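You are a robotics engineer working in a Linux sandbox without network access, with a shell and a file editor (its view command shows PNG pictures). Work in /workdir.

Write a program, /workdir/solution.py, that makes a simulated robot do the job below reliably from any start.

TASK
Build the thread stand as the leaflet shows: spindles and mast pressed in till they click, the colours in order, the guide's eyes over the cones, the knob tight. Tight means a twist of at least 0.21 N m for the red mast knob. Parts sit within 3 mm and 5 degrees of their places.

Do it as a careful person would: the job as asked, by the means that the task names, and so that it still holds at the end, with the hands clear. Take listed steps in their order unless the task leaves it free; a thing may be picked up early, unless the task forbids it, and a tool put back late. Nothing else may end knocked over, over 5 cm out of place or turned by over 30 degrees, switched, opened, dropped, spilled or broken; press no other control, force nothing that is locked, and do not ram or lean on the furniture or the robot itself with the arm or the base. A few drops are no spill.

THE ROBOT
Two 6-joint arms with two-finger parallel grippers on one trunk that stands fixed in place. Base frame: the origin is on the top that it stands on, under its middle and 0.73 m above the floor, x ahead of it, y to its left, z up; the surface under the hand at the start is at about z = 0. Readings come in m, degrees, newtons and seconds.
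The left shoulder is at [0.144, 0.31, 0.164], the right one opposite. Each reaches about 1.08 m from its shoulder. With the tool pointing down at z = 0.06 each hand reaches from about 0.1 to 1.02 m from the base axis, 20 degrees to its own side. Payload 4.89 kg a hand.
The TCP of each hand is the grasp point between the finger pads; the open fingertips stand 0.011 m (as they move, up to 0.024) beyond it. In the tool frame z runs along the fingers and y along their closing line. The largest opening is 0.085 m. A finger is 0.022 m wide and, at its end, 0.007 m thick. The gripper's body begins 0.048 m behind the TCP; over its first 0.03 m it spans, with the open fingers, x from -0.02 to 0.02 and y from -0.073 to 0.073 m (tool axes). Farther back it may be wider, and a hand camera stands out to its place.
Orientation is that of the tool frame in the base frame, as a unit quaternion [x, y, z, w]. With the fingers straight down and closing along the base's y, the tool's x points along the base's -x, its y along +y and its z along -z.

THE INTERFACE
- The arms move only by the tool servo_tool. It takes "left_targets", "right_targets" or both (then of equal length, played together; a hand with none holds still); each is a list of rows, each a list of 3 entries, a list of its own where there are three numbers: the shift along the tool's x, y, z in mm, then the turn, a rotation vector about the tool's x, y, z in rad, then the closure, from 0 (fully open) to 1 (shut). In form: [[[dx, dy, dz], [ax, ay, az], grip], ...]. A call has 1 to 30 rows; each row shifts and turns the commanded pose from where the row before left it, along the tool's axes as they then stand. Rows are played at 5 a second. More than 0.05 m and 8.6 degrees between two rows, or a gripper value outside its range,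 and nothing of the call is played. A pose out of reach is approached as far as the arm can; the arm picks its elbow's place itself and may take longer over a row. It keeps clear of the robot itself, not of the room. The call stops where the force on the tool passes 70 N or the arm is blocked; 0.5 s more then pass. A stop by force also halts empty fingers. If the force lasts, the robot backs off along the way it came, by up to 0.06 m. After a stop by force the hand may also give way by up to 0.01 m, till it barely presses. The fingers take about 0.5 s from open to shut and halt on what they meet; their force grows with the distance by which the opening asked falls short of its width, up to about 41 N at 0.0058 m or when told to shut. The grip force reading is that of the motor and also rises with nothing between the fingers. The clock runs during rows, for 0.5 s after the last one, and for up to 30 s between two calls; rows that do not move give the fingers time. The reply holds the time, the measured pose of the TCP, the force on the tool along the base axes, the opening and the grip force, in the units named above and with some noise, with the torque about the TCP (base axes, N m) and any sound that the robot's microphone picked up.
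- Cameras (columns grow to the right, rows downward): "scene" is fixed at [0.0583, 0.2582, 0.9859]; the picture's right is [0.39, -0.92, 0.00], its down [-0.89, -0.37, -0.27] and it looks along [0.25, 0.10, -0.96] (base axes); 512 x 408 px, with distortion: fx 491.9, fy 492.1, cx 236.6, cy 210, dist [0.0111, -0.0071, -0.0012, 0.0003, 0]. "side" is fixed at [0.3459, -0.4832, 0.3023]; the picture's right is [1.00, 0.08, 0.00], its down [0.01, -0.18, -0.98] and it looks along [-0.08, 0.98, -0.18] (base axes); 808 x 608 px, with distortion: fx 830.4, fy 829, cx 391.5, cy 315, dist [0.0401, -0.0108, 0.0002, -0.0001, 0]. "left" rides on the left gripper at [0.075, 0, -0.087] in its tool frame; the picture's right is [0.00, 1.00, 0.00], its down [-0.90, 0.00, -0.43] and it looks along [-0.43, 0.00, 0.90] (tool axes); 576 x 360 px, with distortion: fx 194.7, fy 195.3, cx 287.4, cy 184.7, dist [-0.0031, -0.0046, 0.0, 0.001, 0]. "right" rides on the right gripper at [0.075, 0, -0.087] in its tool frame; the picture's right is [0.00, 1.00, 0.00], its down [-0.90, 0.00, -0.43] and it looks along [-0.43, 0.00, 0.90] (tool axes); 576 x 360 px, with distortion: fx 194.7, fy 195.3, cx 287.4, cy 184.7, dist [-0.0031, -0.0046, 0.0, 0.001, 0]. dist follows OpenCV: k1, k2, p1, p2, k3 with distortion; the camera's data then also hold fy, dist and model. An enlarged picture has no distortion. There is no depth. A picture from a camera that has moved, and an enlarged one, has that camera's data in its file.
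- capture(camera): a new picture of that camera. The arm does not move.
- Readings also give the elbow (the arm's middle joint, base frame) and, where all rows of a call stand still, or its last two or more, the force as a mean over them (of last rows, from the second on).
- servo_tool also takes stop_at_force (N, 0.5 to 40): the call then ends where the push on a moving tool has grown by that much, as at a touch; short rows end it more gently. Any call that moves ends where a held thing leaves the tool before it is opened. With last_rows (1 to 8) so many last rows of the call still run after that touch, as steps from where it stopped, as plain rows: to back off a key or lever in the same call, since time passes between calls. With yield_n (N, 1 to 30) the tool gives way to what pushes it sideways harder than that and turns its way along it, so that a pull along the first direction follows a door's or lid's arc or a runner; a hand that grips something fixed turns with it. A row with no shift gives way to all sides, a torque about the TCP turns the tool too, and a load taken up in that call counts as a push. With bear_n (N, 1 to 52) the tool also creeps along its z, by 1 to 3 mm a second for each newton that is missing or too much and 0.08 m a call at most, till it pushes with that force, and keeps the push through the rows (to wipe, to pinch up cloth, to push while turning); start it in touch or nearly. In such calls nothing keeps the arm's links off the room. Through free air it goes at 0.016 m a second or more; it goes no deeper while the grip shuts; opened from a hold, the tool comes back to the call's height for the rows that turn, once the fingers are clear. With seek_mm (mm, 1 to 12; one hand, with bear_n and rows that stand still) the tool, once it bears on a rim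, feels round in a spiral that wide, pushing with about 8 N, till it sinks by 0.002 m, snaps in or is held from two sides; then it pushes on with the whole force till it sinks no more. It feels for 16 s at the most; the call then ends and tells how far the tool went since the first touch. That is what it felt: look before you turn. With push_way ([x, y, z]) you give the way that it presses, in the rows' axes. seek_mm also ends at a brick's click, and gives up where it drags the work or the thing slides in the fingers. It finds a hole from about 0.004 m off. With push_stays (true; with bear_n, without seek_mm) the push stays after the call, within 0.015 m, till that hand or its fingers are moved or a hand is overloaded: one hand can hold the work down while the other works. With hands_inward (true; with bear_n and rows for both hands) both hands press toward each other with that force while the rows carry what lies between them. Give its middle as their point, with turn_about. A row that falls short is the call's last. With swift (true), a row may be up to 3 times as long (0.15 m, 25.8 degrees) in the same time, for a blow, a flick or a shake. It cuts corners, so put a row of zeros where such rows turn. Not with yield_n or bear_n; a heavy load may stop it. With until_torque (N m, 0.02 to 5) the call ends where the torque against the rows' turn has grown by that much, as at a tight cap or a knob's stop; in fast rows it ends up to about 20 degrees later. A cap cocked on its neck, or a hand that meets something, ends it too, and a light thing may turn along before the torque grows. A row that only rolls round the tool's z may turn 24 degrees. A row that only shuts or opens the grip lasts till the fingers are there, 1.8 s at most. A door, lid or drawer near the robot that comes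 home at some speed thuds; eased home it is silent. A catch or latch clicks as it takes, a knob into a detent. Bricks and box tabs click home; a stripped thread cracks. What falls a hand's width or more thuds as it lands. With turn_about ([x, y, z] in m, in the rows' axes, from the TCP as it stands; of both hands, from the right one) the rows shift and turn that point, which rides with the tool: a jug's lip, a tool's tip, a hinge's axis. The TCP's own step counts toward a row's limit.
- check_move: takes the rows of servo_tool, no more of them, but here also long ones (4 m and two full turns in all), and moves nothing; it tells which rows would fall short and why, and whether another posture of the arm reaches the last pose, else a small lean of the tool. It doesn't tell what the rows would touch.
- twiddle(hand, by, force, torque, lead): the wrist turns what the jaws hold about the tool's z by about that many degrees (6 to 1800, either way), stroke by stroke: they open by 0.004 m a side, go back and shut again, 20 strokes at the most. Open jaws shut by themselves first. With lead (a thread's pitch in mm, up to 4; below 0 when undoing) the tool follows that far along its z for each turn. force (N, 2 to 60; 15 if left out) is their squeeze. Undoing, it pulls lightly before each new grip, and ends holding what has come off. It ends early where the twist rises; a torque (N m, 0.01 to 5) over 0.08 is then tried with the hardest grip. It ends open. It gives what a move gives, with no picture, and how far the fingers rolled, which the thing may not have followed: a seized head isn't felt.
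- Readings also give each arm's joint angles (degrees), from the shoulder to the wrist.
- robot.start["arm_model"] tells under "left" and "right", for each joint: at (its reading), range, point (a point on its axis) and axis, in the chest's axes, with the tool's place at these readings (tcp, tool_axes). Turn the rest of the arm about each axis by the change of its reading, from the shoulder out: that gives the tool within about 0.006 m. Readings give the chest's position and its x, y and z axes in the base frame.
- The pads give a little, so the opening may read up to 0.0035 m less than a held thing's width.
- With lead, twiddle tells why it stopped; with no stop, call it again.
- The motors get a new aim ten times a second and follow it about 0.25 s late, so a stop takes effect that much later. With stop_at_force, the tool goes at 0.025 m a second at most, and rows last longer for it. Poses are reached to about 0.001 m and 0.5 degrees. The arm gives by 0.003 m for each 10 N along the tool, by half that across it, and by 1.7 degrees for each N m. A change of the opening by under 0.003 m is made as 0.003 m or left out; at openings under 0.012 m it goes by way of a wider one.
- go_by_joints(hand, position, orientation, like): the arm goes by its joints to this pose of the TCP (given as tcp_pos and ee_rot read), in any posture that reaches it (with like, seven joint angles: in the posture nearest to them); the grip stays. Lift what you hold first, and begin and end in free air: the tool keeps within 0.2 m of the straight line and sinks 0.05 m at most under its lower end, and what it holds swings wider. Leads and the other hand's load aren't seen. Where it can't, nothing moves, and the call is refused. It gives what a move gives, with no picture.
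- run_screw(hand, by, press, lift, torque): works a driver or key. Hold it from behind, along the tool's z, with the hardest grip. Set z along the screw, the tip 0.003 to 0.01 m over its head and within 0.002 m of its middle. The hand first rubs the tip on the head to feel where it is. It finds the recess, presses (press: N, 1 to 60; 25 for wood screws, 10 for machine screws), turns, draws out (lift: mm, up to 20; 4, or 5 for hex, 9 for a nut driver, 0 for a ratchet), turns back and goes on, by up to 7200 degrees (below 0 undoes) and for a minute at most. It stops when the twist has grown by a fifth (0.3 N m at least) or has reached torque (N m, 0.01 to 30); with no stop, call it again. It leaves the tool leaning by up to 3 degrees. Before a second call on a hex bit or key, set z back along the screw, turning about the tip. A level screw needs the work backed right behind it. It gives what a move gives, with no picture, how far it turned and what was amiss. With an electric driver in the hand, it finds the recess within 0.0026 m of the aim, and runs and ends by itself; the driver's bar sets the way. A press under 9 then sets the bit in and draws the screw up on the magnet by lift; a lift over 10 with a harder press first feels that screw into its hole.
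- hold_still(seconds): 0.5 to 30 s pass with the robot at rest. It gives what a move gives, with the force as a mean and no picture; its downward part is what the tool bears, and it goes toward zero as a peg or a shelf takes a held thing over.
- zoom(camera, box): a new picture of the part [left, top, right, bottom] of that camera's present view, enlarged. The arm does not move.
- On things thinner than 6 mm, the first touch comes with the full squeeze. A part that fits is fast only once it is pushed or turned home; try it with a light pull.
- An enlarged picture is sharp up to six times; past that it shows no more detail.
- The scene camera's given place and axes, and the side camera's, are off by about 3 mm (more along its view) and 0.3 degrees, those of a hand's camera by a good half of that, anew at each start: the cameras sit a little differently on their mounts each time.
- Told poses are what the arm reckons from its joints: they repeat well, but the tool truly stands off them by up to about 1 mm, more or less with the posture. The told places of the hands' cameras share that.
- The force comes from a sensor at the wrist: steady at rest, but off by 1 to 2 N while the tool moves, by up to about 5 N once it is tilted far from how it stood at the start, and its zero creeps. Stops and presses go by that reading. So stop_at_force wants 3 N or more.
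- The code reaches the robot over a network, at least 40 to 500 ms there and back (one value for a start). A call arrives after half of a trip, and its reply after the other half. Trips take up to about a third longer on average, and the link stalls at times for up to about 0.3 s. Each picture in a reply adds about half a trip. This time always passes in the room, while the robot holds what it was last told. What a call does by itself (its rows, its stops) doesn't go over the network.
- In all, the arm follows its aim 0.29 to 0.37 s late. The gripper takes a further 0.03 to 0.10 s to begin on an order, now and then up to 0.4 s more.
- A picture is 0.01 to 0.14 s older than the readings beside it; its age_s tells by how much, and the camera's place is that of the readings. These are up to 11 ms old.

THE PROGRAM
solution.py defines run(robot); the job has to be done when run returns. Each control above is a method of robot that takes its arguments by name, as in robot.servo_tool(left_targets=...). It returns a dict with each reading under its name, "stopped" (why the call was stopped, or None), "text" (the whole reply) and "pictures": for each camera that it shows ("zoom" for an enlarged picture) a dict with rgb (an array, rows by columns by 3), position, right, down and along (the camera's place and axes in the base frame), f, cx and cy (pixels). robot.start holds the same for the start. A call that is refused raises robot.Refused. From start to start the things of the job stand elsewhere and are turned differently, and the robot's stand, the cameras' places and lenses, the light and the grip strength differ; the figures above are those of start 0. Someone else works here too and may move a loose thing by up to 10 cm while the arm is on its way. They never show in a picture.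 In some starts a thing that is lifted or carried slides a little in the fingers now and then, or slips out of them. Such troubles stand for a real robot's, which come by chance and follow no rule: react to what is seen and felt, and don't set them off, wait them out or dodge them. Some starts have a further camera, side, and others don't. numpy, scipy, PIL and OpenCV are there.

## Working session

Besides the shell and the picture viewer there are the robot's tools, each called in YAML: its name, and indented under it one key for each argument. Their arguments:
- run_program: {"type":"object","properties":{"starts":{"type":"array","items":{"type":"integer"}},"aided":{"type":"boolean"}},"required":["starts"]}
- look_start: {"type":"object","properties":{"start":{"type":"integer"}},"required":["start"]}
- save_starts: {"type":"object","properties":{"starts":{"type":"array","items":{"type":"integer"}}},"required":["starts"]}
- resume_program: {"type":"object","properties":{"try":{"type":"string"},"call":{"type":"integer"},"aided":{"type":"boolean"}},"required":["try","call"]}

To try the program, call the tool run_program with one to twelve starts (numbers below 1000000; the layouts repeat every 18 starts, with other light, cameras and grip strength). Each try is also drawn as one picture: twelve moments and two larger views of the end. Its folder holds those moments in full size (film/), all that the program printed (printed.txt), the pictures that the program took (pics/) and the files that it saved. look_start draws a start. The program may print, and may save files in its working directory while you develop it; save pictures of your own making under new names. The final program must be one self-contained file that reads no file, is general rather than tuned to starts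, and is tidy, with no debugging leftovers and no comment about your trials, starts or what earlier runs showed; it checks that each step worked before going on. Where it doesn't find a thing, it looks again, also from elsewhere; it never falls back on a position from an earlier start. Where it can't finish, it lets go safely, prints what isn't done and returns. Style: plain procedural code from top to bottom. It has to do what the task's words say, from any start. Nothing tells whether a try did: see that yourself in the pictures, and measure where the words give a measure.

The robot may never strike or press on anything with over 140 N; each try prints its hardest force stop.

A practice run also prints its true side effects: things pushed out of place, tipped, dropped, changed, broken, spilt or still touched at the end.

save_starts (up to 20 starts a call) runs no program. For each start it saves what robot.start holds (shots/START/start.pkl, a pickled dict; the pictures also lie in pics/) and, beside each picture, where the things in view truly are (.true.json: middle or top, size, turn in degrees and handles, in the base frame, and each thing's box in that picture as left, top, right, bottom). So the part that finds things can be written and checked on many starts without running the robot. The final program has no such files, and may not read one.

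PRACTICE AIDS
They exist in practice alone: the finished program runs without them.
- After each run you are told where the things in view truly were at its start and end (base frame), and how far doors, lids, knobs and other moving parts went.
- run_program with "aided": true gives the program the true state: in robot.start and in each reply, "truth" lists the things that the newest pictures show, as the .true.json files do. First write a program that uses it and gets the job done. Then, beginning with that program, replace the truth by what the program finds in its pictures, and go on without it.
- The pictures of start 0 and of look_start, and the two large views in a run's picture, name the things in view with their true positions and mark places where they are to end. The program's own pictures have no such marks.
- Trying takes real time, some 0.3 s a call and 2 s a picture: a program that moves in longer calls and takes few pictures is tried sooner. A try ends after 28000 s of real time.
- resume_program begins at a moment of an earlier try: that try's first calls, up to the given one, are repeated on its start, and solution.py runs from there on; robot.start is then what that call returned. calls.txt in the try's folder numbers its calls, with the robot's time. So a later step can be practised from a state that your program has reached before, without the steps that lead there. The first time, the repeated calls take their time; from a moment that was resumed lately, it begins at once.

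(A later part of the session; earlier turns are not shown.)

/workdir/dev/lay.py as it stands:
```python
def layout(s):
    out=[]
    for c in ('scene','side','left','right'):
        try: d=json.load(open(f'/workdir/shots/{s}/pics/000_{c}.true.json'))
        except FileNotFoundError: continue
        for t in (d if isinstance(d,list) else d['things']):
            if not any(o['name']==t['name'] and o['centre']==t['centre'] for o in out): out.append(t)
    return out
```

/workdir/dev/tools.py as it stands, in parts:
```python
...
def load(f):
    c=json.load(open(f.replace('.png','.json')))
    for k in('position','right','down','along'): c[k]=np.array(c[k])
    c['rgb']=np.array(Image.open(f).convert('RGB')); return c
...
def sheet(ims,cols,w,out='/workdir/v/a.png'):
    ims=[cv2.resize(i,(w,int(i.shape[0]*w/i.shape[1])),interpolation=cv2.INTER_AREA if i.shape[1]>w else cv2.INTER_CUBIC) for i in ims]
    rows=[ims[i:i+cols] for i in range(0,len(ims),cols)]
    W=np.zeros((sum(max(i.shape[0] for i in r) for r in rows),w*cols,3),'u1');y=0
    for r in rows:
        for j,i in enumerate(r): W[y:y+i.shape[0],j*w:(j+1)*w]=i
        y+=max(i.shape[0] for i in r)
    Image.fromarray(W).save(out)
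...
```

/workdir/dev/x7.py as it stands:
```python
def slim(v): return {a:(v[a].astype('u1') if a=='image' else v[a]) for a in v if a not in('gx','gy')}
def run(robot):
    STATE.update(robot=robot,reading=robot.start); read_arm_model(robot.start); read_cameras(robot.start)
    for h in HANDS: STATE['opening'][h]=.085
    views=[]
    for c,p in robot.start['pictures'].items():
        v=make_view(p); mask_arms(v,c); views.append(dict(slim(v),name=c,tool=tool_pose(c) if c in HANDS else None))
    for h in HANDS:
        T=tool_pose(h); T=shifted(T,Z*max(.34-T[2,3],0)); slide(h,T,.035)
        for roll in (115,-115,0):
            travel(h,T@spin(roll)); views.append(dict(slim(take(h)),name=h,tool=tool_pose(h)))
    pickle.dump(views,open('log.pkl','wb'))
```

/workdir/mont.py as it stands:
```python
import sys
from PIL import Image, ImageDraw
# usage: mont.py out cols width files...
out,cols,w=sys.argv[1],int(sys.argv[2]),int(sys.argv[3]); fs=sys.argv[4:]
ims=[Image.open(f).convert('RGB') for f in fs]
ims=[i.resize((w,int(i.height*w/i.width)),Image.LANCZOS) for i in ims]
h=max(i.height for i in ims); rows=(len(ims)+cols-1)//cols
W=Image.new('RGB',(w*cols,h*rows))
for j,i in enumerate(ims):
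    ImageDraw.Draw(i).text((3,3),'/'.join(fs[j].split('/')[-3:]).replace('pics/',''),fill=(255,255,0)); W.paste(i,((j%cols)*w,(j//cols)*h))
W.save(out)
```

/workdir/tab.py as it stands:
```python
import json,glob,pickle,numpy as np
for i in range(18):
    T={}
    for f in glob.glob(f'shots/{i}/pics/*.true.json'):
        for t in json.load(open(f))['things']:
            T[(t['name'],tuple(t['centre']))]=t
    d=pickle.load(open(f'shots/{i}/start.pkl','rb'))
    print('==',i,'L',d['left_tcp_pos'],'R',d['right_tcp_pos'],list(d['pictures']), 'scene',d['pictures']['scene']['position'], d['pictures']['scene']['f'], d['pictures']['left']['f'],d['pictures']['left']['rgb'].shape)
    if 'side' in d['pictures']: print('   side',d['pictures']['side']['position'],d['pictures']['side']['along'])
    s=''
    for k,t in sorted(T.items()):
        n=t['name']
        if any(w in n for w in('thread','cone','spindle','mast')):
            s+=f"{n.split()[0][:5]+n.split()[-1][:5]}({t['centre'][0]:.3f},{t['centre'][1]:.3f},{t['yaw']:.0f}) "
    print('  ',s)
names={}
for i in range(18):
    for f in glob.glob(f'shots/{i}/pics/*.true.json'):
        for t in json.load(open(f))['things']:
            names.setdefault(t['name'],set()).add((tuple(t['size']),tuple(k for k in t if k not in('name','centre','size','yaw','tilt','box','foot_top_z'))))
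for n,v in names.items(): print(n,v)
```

```bash
cd /workdir && cat dev/x5lib.py dev/x6.py dev/v1.py; python3 tab.py | cut -c1-260 | head -40
```

```text
LOG=[]
def keep(v,**k): LOG.append(dict(k,view={a:(v[a].astype('u1') if a=='image' else v[a]) for a in v if a not in('gx','gy')}))
def others(name): return [s for n in standing([name]) for s in placed_shape(n)['solids']]
def locate(h,name,spread=(5,5,.5,.05,.05,3),part=None):
    s=SHAPES[THINGS[name]['kind']]; pts=corners_of(placed_shape(name))
    if part: pts=pts[pts[:,2]>part]
    v=take_close(h,pts); T=fit(s,THINGS[name]['T'],[v],spread,others=others(name))
    print('locate',name,show(THINGS[name]['T']),'->',show(T),np.round(agreement(s,T,[v],others(name)),2)); THINGS[name]['T']=T; keep(v,name=name,T=T,things={n:dict(t) for n,t in THINGS.items()})
def calib(h):
    c=THINGS['base']['T'][:3,3]; vs=[]
    for yaw in (-90,0,90):
        travel(h,tool(c+Z*.19,yaw)); vs.append(take_close(h,corners_of(placed_shape('base'))))
    STATE['mount'][h],THINGS['base']['T']=fit_mount(SHAPES['base'],THINGS['base']['T'],vs,np.eye(4)); print(h,STATE['mount'][h].tolist(),show(THINGS['base']['T']))
def pick(h,name,grip,close=1.0):
    k=THINGS[name]['kind']; g=GRIPS[k]; G=lambda:THINGS[name]['T']@inverse(grip)
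    STATE['opening'][h]=g['opening']*MM
    travel(h,backed(k,G())); locate(h,name,spread=(5,5,.5,.05,.05,3 if k!='knob' else 20))
    slide(h,G(),.015); rep(h,'at grasp')
    STATE['held'][h]=dict(name=name,closure=close,grip=np.eye(4)); play(h,[tool_pose(h)]); rep(h,'closed')
    T=tool_pose(h); gr=inverse(T)@THINGS[name]['T']
    if k!='base': gr[1,3]-=apply(gr,(0,0,g['floor']*MM+.005))[1]
    STATE['held'][h]['grip']=gr
    slide(h,shifted(T,Z*g['lift']*MM),.01); call('hold_still',seconds=.6); print('   weight',STATE['reading'][h+'_mean force'],STATE['reading'][h+'_wrist_torque'])
def inhand(h):
    L=STATE['held'][h]; k=THINGS[L['name']]['kind']; s=SHAPES[k]; T=tool_pose(h); v=take_close(h,corners_of(moved(s,T@L['grip'])))
    T2=fit(s,T@L['grip'],[v],(2,.3,1,.1,2,.1),axes=T[:3,:3],pivot=(0,0,GRIPS[k]['floor']*MM+.005))
    d=inverse(T)@T2; print('inhand',np.round((d[:3,3]-L['grip'][:3,3])*1e3,2),np.round(rotvec(d[:3,:3]@L['grip'][:3,:3].T)/DEG,2),np.round(agreement(s,T2,[v]),2)); keep(v,name=L['name'],T=T2,held=1,tool=T,grip=L['grip'])
def bz(h): return f'bottom z {(tool_pose(h)@STATE["held"][h]["grip"])[2,3]*1e3:.1f}'
def creep(h,n,d=1,until=45,tag=None):
    for i in range(n):
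        g=STATE['held'][h]['closure'] if h in STATE['held'] else 1; R=tool_pose(h)[:3,:3]
        r=call('servo_tool',**{h+'_targets':[[(R.T@(-Z*d)).tolist(),[0,0,0],g]]}); rep(h,'   '+(bz(h) if h in STATE['held'] else ''))
        if r[h+'_ft_force'][2]>until or r['stopped'] or 'heard' in r['text']: break
def release(h):
    L=STATE['held'].pop(h); THINGS[L['name']]['T']=tool_pose(h)@L['grip']; set_fingers(h,STATE['opening'][h]); rep(h,'opened'); slide(h,backed(THINGS[L['name']]['kind'],tool_pose(h)))
def bring(name,x,y,z,rim,tilts=TILTS):
    L=P(x*MM,y*MM,z*MM); t0=time.time()
    ways=ways_to_carry(name,THINGS['base']['T']@L,(rim-z+50)*MM,tilts,('left',)); c,h,grip,goal=ways[0]; L=inverse(THINGS['base']['T'])@goal
    print('==',name,len(ways),'cost',round(c,2),'tilt',round(180-lean_of(grip)/DEG),'pick yaw',round(yaw_of(THINGS[name]['T']@inverse(grip))/DEG),'put yaw',round(yaw_of(goal@inverse(grip))/DEG),round(time.time()-t0,1),'s')
    pick(h,name,grip)
    G=lambda up:shifted(THINGS['base']['T']@L,Z*(rim-z+up)*MM)@inverse(STATE['held'][h]['grip'])
    travel(h,G(50)); locate(h,'base'); inhand(h)
    v=take(h); keep(v,name=name,T=tool_pose(h)@STATE['held'][h]['grip'],hover=1,things={n:dict(t) for n,t in THINGS.items()})
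    slide(h,G(5)); slide(h,G(4)); print('   err',np.round((tool_pose(h)[:3,3]-G(4)[:3,3])*1e3,2))
    v=take_close(h,corners_of(moved(block(60,60,-20,20),THINGS['base']['T']@L@pose(Z*(rim-z)*MM)))); keep(v,name=name,T=tool_pose(h)@STATE['held'][h]['grip'],near=1)
    return h,G
def run(robot):
    dev_start(robot)
    try: go()
    finally: pickle.dump(LOG,open('log.pkl','wb'))
def press(h,top):
    STATE['opening'][h]=0
    best=max(((room_along(setting(h,['mast','spindle 1']),tool(top+Z*.05,y),tool(top+Z*.022,y)),-abs(y),y) for y in range(-150,180,30)))
    T=tool(top+Z*fingertip(0),best[2]); travel(h,shifted(T,Z*.03)); slide(h,shifted(T,Z*.006)); rep(h,'over')
    slide(h,shifted(T,-Z*.01),.003,stop_at_force=5); rep(h,f'touch {(tool_pose(h)[2,3]-T[2,3])*1e3:.1f}')
    for f in (10,20,30,40,52):
        r=call('servo_tool',**{h+'_targets':[[[0,0,0],[0,0,0],1]]*6},bear_n=f); rep(h,f'bear {f} {(tool_pose(h)[2,3]-T[2,3])*1e3:.1f}')
    slide(h,shifted(T,Z*.03)); rep(h,'off')
def go():
    travel('right',tool((.3,-.25,.35))); h='left'; calib(h)
    for g in GRIPS.values(): g['lift']=max(g['lift'],60)
    h,G=bring('spindle 1',SOCKET_X[2],SOCKET_Y,16,33.6)
    slide(h,G(-14),.004,stop_at_force=4); rep(h,bz(h))
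    if STATE['reading']['stopped']:
        d=(tool_pose(h)[:3,:3].T@-Z).tolist(); call('servo_tool',left_targets=[[[0,0,0],[0,0,0],1]]*2,bear_n=10,seek_mm=4,push_way=d); rep(h,bz(h))
    release(h); tr('left','spindle'); press(h,apply(THINGS['base']['T'],np.array([SOCKET_X[2],SOCKET_Y,106])*MM)); tr('left','spindle')
    h,G=bring('mast',0,MAST_Y,16,42)
    slide(h,shifted(G(4),np.array([.002,.0015,0]))); slide(h,shifted(G(-20),np.array([.002,.0015,0])),.004,stop_at_force=4); rep(h,bz(h))
    if STATE['reading']['stopped']:
        d=(tool_pose(h)[:3,:3].T@-Z).tolist(); call('servo_tool',left_targets=[[[0,0,0],[0,0,0],1]]*2,bear_n=10,seek_mm=4,push_way=d); rep(h,bz(h))
    release(h); tr('left','mast','base')
    THINGS['mast']['T']=THINGS['base']['T']@P(0,MAST_Y*MM,.016)
    press(h,apply(THINGS['mast']['T'],Z*.228)); tr('left','mast','base')
    h,G=bring('guide',0,MAST_Y,216,244)
    slide(h,G(-32),.004,stop_at_force=4); rep(h,bz(h)); release(h); tr('left','guide','mast')
    THINGS['guide']['T']=THINGS['base']['T']@P(0,MAST_Y*MM,.216)
    h,G=bring('knob',0,MAST_Y,234,244,(0,))
    slide(h,G(-12),.004,stop_at_force=4); rep(h,bz(h)); tr('left','knob')
    for by in (360,720,1800,1800):
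        r=call('twiddle',hand=h,by=by,force=15,torque=.25,lead=1.0); rep(h,bz(h)); tr('left','knob','guide','base')
exec(open('dev/tools.py').read())
L=pickle.load(open(sys.argv[1],'rb'))
ims=[]
for i in map(int,sys.argv[2].split(',')):
    e=L[i]; v=revive(e['view']); k=e['name'].split()[0]; k='cone' if k in('pink','cream','teal') else k
    ims.append(overlay(v,[(SHAPES[k],e['T'])],1.0,label=f"{i} {e['name']}"))
sheet(ims,int(sys.argv[3]) if len(sys.argv)>3 else 3,int(sys.argv[4]) if len(sys.argv)>4 else 500)
print(len(L),ims[0].shape)
== 0 L [0.3275, 0.4549, 0.3173] R [0.4662, 0.0874, 0.2518] ['scene', 'right', 'left', 'side'] scene [0.0583 0.2582 0.9859] 491.9 194.7 (360, 576, 3)
   side [ 0.3459 -0.4832  0.3023] [-0.0772  0.9805 -0.1807]
   blackholde(0.188,0.146,24) blackholde(0.305,0.145,-95) blackholde(0.432,0.248,-164) creamcone(0.190,0.036,170) pinkcone(0.484,0.092,87) redknob(0.291,0.634,-128) spindblock(0.256,0.522,-88) squarmast(0.334,0.525,-88) steelspind(0.181,0.520,-88) steelspind(0
== 1 L [0.3249, 0.3468, 0.2738] R [0.4732, 0.0337, 0.2875] ['scene', 'right', 'left', 'side'] scene [0.1546 0.0654 1.0369] 420.1 194.7 (360, 576, 3)
   side [-0.0409 -0.6154  0.4682] [ 0.2894  0.8706 -0.3978]
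   blackholde(0.112,0.140,179) blackholde(0.260,-0.054,3) blackholde(0.387,0.070,-67) creamcone(0.243,0.025,112) pinkcone(0.411,-0.100,-141) redknob(0.343,0.444,-12) spindblock(0.324,0.368,-92) squarmast(0.402,0.366,-92) steelspind(0.249,0.371,-92) steelspind(
== 2 L [0.4173, 0.4441, 0.3098] R [0.4715, 0.055, 0.2471] ['scene', 'right', 'left', 'side'] scene [0.0995 0.1723 1.0469] 531.5 194.7 (360, 576, 3)
   side [ 0.0775 -0.6076  0.4225] [ 0.3058  0.8993 -0.3127]
   blackholde(0.163,0.301,-111) blackholde(0.307,0.030,-79) blackholde(0.461,0.101,-78) creamcone(0.122,0.090,-78) pinkcone(0.470,-0.005,168) redknob(0.474,0.505,108) spindblock(0.272,0.414,-98) squarmast(0.349,0.402,-98) steelspind(0.198,0.425,-98) steelspind
== 3 L [0.3508, 0.527, 0.267] R [0.3834, 0.0635, 0.3315] ['scene', 'right', 'left', 'side'] scene [-0.1125  0.0466  0.8474] 264.4 194.7 (360, 576, 3)
   side [ 0.2106 -0.4969  0.5345] [-0.063   0.8896 -0.4525]
   blackholde(0.164,0.177,70) blackholde(0.353,0.183,-99) blackholde(0.468,0.088,-178) creamcone(0.261,0.151,-134) pinkcone(0.442,0.207,-60) redknob(0.407,0.625,83) spindblock(0.330,0.553,-94) squarmast(0.407,0.547,-94) steelspind(0.255,0.558,-94) steelspind(0
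== 4 L [0.3241, 0.4585, 0.323] R [0.4654, 0.0932, 0.2739] ['scene', 'right', 'left', 'side'] scene [ 0.0199 -0.0311  0.9942] 455.9 194.7 (360, 576, 3)
   side [ 0.1804 -0.6228  0.4085] [ 0.1302  0.9451 -0.2996]
   blackholde(0.174,0.047,161) blackholde(0.192,0.207,-10) blackholde(0.415,-0.014,74) creamcone(0.354,0.096,-21) pinkcone(0.446,0.091,-19) redknob(0.203,0.294,-3) spindblock(0.369,0.443,-85) squarmast(0.446,0.450,-85) steelspind(0.294,0.436,-85) steelspind(0.
== 5 L [0.3076, 0.4689, 0.2723] R [0.3853, 0.0479, 0.3208] ['scene', 'right', 'left', 'side'] scene [0.0608 0.1532 1.0454] 586.8 194.7 (360, 576, 3)
   side [ 0.2508 -0.5989  0.4079] [-0.0595  0.9518 -0.301 ]
   blackholde(0.095,0.163,-135) blackholde(0.359,0.035,-85) blackholde(0.451,0.120,-142) creamcone(0.289,0.134,66) pinkcone(0.471,0.025,143) redknob(0.486,0.489,174) spindblock(0.315,0.457,-117) squarmast(0.385,0.422,-117) steelspind(0.248,0.490,-117) steelspi
== 6 L [0.3501, 0.4384, 0.3086] R [0.468, 0.0783, 0.2725] ['scene', 'right', 'left', 'side'] scene [0.0544 0.1187 1.0499] 388.4 194.7 (360, 576, 3)
   side [ 0.1826 -0.9398  0.5684] [ 0.0083  0.9412 -0.3378]
   blackholde(0.220,0.100,112) blackholde(0.312,0.044,-101) blackholde(0.422,0.099,91) creamcone(0.262,-0.032,91) pinkcone(0.457,-0.042,-121) redknob(0.402,0.523,57) spindblock(0.341,0.412,-78) squarmast(0.417,0.429,-78) steelspind(0.268,0.396,-78) steelspind(
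== 7 L [0.3164, 0.4637, 0.2751] R [0.3848, 0.0511, 0.3444] ['scene', 'right', 'left', 'side'] scene [0.0565 0.1222 1.0786] 333.8 194.7 (360, 576, 3)
   side [ 0.6075 -0.5297  0.4804] [-0.3611  0.8405 -0.404 ]
   blackholde(0.253,0.074,-124) blackholde(0.356,0.020,173) blackholde(0.454,0.124,-109) creamcone(0.280,-0.038,89) pinkcone(0.494,-0.035,-159) redknob(0.290,0.382,-148) spindblock(0.310,0.473,-95) squarmast(0.387,0.466,-95) steelspind(0.235,0.480,-95) steelsp
== 8 L [0.4408, 0.5701, 0.2429] R [0.4747, 0.0163, 0.2496] ['scene', 'right', 'left', 'side'] scene [0.1022 0.1708 1.0377] 586.8 194.7 (360, 576, 3)
   side [ 0.644  -0.7942  0.6067] [-0.2593  0.8655 -0.4286]
   blackholde(0.052,0.225,137) blackholde(0.208,0.359,96) blackholde(0.462,0.079,147) creamcone(0.259,0.149,7) pinkcone(0.370,0.128,-14) redknob(0.447,0.596,-6) squarmast(0.311,0.564,-94) steelspind(0.158,0.575,-94) steelspind(0.208,0.571,-94) steelspind(0.258
== 9 L [0.265, 0.3936, 0.3119] R [0.467, 0.0854, 0.3032] ['scene', 'right', 'left', 'side'] scene [-0.0517  0.0813  1.0242] 463.0 194.7 (360, 576, 3)
   side [ 0.5771 -0.5326  0.5349] [-0.4433  0.7518 -0.4882]
   blackholde(0.109,0.201,153) blackholde(0.114,0.078,11) blackholde(0.396,0.062,-157) creamcone(0.274,-0.009,155) pinkcone(0.465,-0.067,50) redknob(0.083,0.283,112) spindblock(0.308,0.418,-71) squarmast(0.382,0.444,-71) steelspind(0.237,0.393,-71) steelspind(
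== 10 L [0.3415, 0.4452, 0.3437] R [0.4709, 0.0549, 0.2584] ['scene', 'right', 'left', 'side'] scene [-0.0612 -0.082   1.2757] 586.8 194.7 (360, 576, 3)
   side [ 0.7215 -0.8617  0.4732] [-0.38    0.8826 -0.2767]
   blackholde(0.169,0.061,77) blackholde(0.420,-0.004,-82) blackholde(0.420,0.169,124) creamcone(0.185,-0.031,48) pinkcone(0.544,-0.006,-157) redknob(0.208,0.444,-42) spindblock(0.351,0.470,-92) squarmast(0.429,0.467,-92) steelspind(0.276,0.473,-92) steelspind
== 11 L [0.3699, 0.4219, 0.2628] R [0.3859, 0.0423, 0.3112] ['scene', 'right', 'left', 'side'] scene [-0.0187  0.0343  1.0271] 572.6 194.7 (360, 576, 3)
   side [ 0.1151 -0.6029  0.4384] [ 0.2589  0.9163 -0.3055]
   blackholde(0.126,0.152,175) blackholde(0.149,0.260,-108) blackholde(0.451,0.084,-105) creamcone(0.188,0.076,81) pinkcone(0.482,-0.018,-138) redknob(0.457,0.543,-69) spindblock(0.365,0.446,-100) squarmast(0.442,0.432,-100) steelspind(0.291,0.460,-100) steels
== 12 L [0.3539, 0.4353, 0.2714] R [0.4736, 0.0312, 0.2567] ['scene', 'right', 'left', 'side'] scene [ 0.0265 -0.0921  0.9529] 534.0 194.7 (360, 576, 3)
   side [ 0.059  -0.5908  0.4402] [ 0.333   0.8789 -0.3416]
   blackholde(0.173,0.030,-102) blackholde(0.178,0.261,-1) blackholde(0.457,0.108,59) creamcone(0.327,-0.003,-59) pinkcone(0.432,-0.027,-40) redknob(0.419,0.438,-90) spindblock(0.277,0.429,-101) squarmast(0.354,0.415,-101) steelspind(0.203,0.443,-101) steelspi
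== 13 L [0.35, 0.439, 0.3237] R [0.3857, 0.0474, 0.3081] ['scene', 'right', 'left', 'side'] scene [-0.0699 -0.0204  1.0099] 586.8 194.7 (360, 576, 3)
```

```bash
cd /workdir && python3 mont.py v/a.png 2 760 start0/pics/000_scene.png start0/pics/000_side.png start0/pics/000_left.png start0/pics/000_right.png; python3 dev/plot.py; ls v runs; cat dev/plot.py | tail -8
```

```text
[('black cone holder', (0.056, 0.056, 0.036)), ('blue tape roll', (0.096, 0.096, 0.048)), ('cream thread cone', (0.052, 0.052, 0.108)), ('pink thread cone', (0.052, 0.052, 0.108)), ('red drum', (0.086, 0.086, 0.052)), ('red mast knob', (0.031, 0.031, 0.02)), ('spindle block', (0.06, 0.21, 0.034)), ('square mast', (0.014, 0.014, 0.228)), ('steel spindle', (0.01, 0.01, 0.09)), ('teal thread cone', (0.052, 0.052, 0.108)), ('thread stand base', (0.21, 0.125, 0.042)), ('thread stand leaflet', (0.42, 0.193, 0.265)), ('white spacer', (0.024, 0.024, 0.008)), ('white thread guide', (0.154, 0.085, 0.018))]
runs:
002_start1
003_start7
004_start0
005_start0
006_start4
007_start4
008_start4
009_start29
010_start30
011_start30
012_start18
012_start19
012_start20
012_start21
012_start22
012_start23
012_start24
012_start25
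012_start26

v:
a.png
leaf.png
scenes0.png
scenes1.png
            T=P(*c,t['yaw']); q=apply(T,[(a*w/2,b*d/2,0) for a,b in((-1,-1),(1,-1),(1,1),(-1,1))])
            cv2.polylines(im,[np.array([px(p) for p in q])],True,col,1)
            if 'base' in n and 'thread' in n: cv2.circle(im,px(apply(T,(0,.04,0))),3,(0,160,0),-1)
        if n=='red drum': y=c[1]+.75; cv2.line(im,px((-.1,y)),px((.75,y)),(0,0,0),2)
    cv2.circle(im,px((.06,.42)),int(.076*k),(100,100,100),-1);cv2.circle(im,px((.06,.42)),int(.22*k),(200,200,200),1);cv2.circle(im,px((0,0)),int(.056*k),(100,100,100),-1)
    cv2.putText(im,str(s),(4,14),0,.5,(0,0,0),1); cv2.rectangle(im,(0,0),im.shape[1::-1],(0,0,0),1); ims.append(im)
sheet(ims,5,ims[0].shape[1])
print(sorted(names))
```

View /workdir/v/a.png

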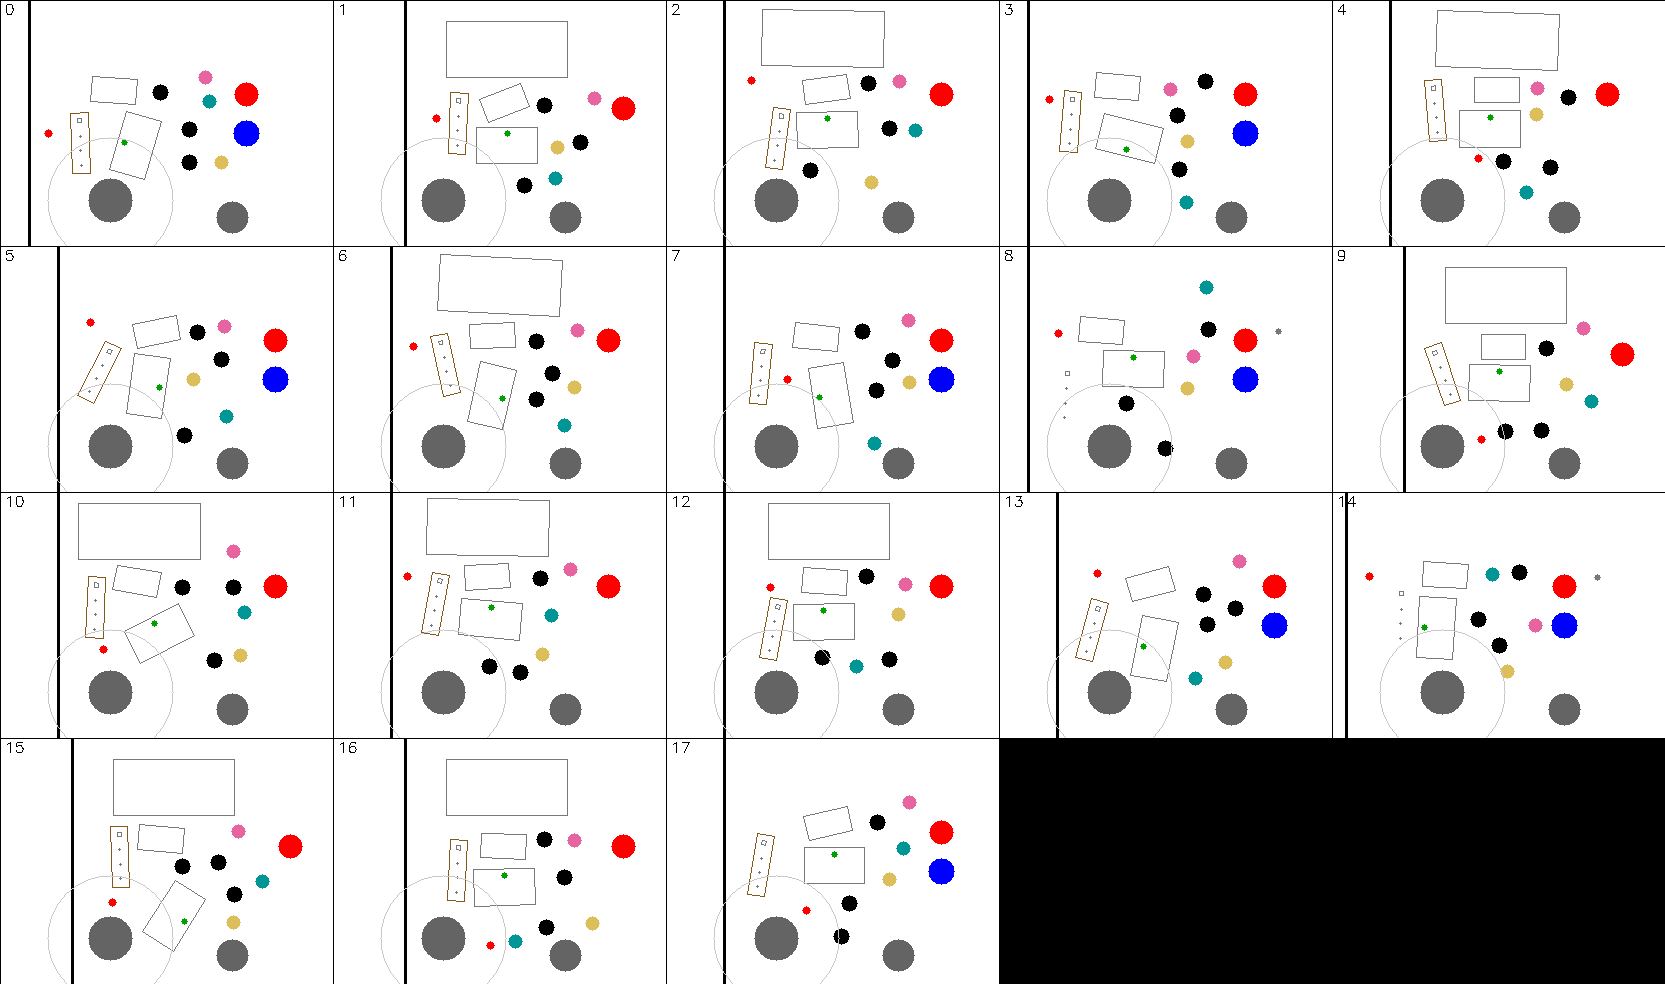

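View /workdir/start0/pics/000_scene.png

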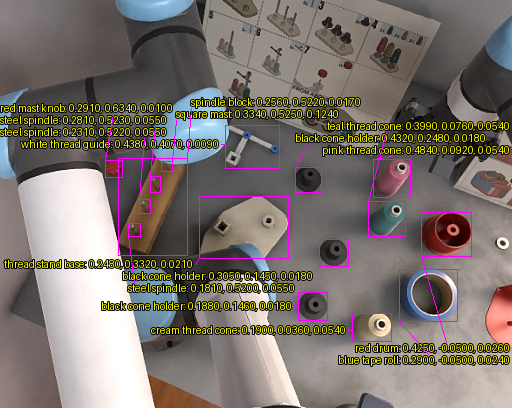

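```bash
cd /workdir && cat > dev/s1.py <<'E'
exec(open('/workdir/dev/tools.py').read())
L=pickle.load(open(f'runs/{sys.argv[1]}/log.pkl','rb'))
ims=[]
for v in L:
    im=v['image'].copy()
    if v['mask'] is not None: im[v['mask']>0]=(im[v['mask']>0]*.6+np.array([100,0,0])).astype('u1')
    ims.append(im)
print([v['name'] for v in L])
sheet([i for i,v in zip(ims,L) if v['name']!='side'],3,576)
E
python3 dev/s1.py 012_start26
```

```text
['scene', 'right', 'left', 'side', 'left', 'left', 'left', 'right', 'right', 'right']
```

View /workdir/v/a.png

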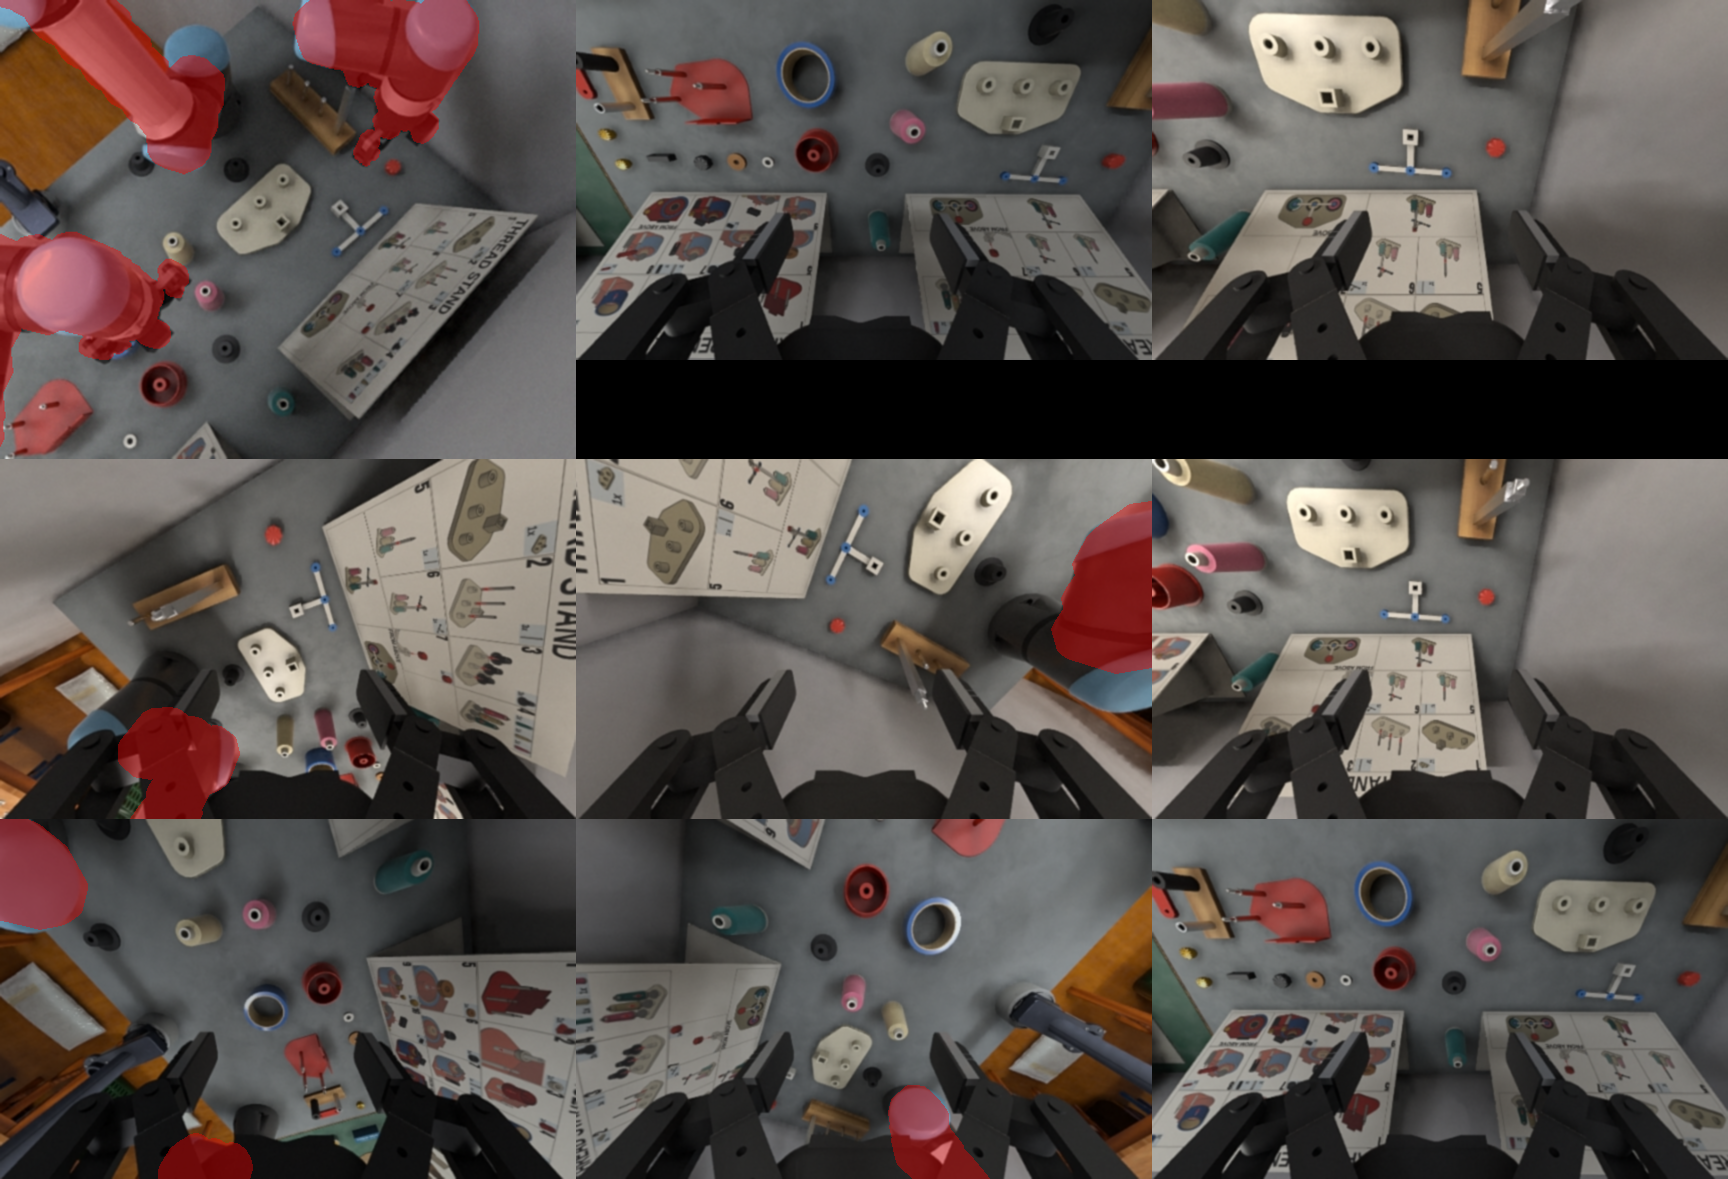

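```bash
cd /workdir && python3 - <<'E'
import re
s=open('src/20_shapes.py').read()
print(len(s))
E
cat src/*.py dev/aid.py dev/x7.py > /tmp/cmp.py; cmp /tmp/cmp.py solution.py && echo same
```

```text
2081
same
```

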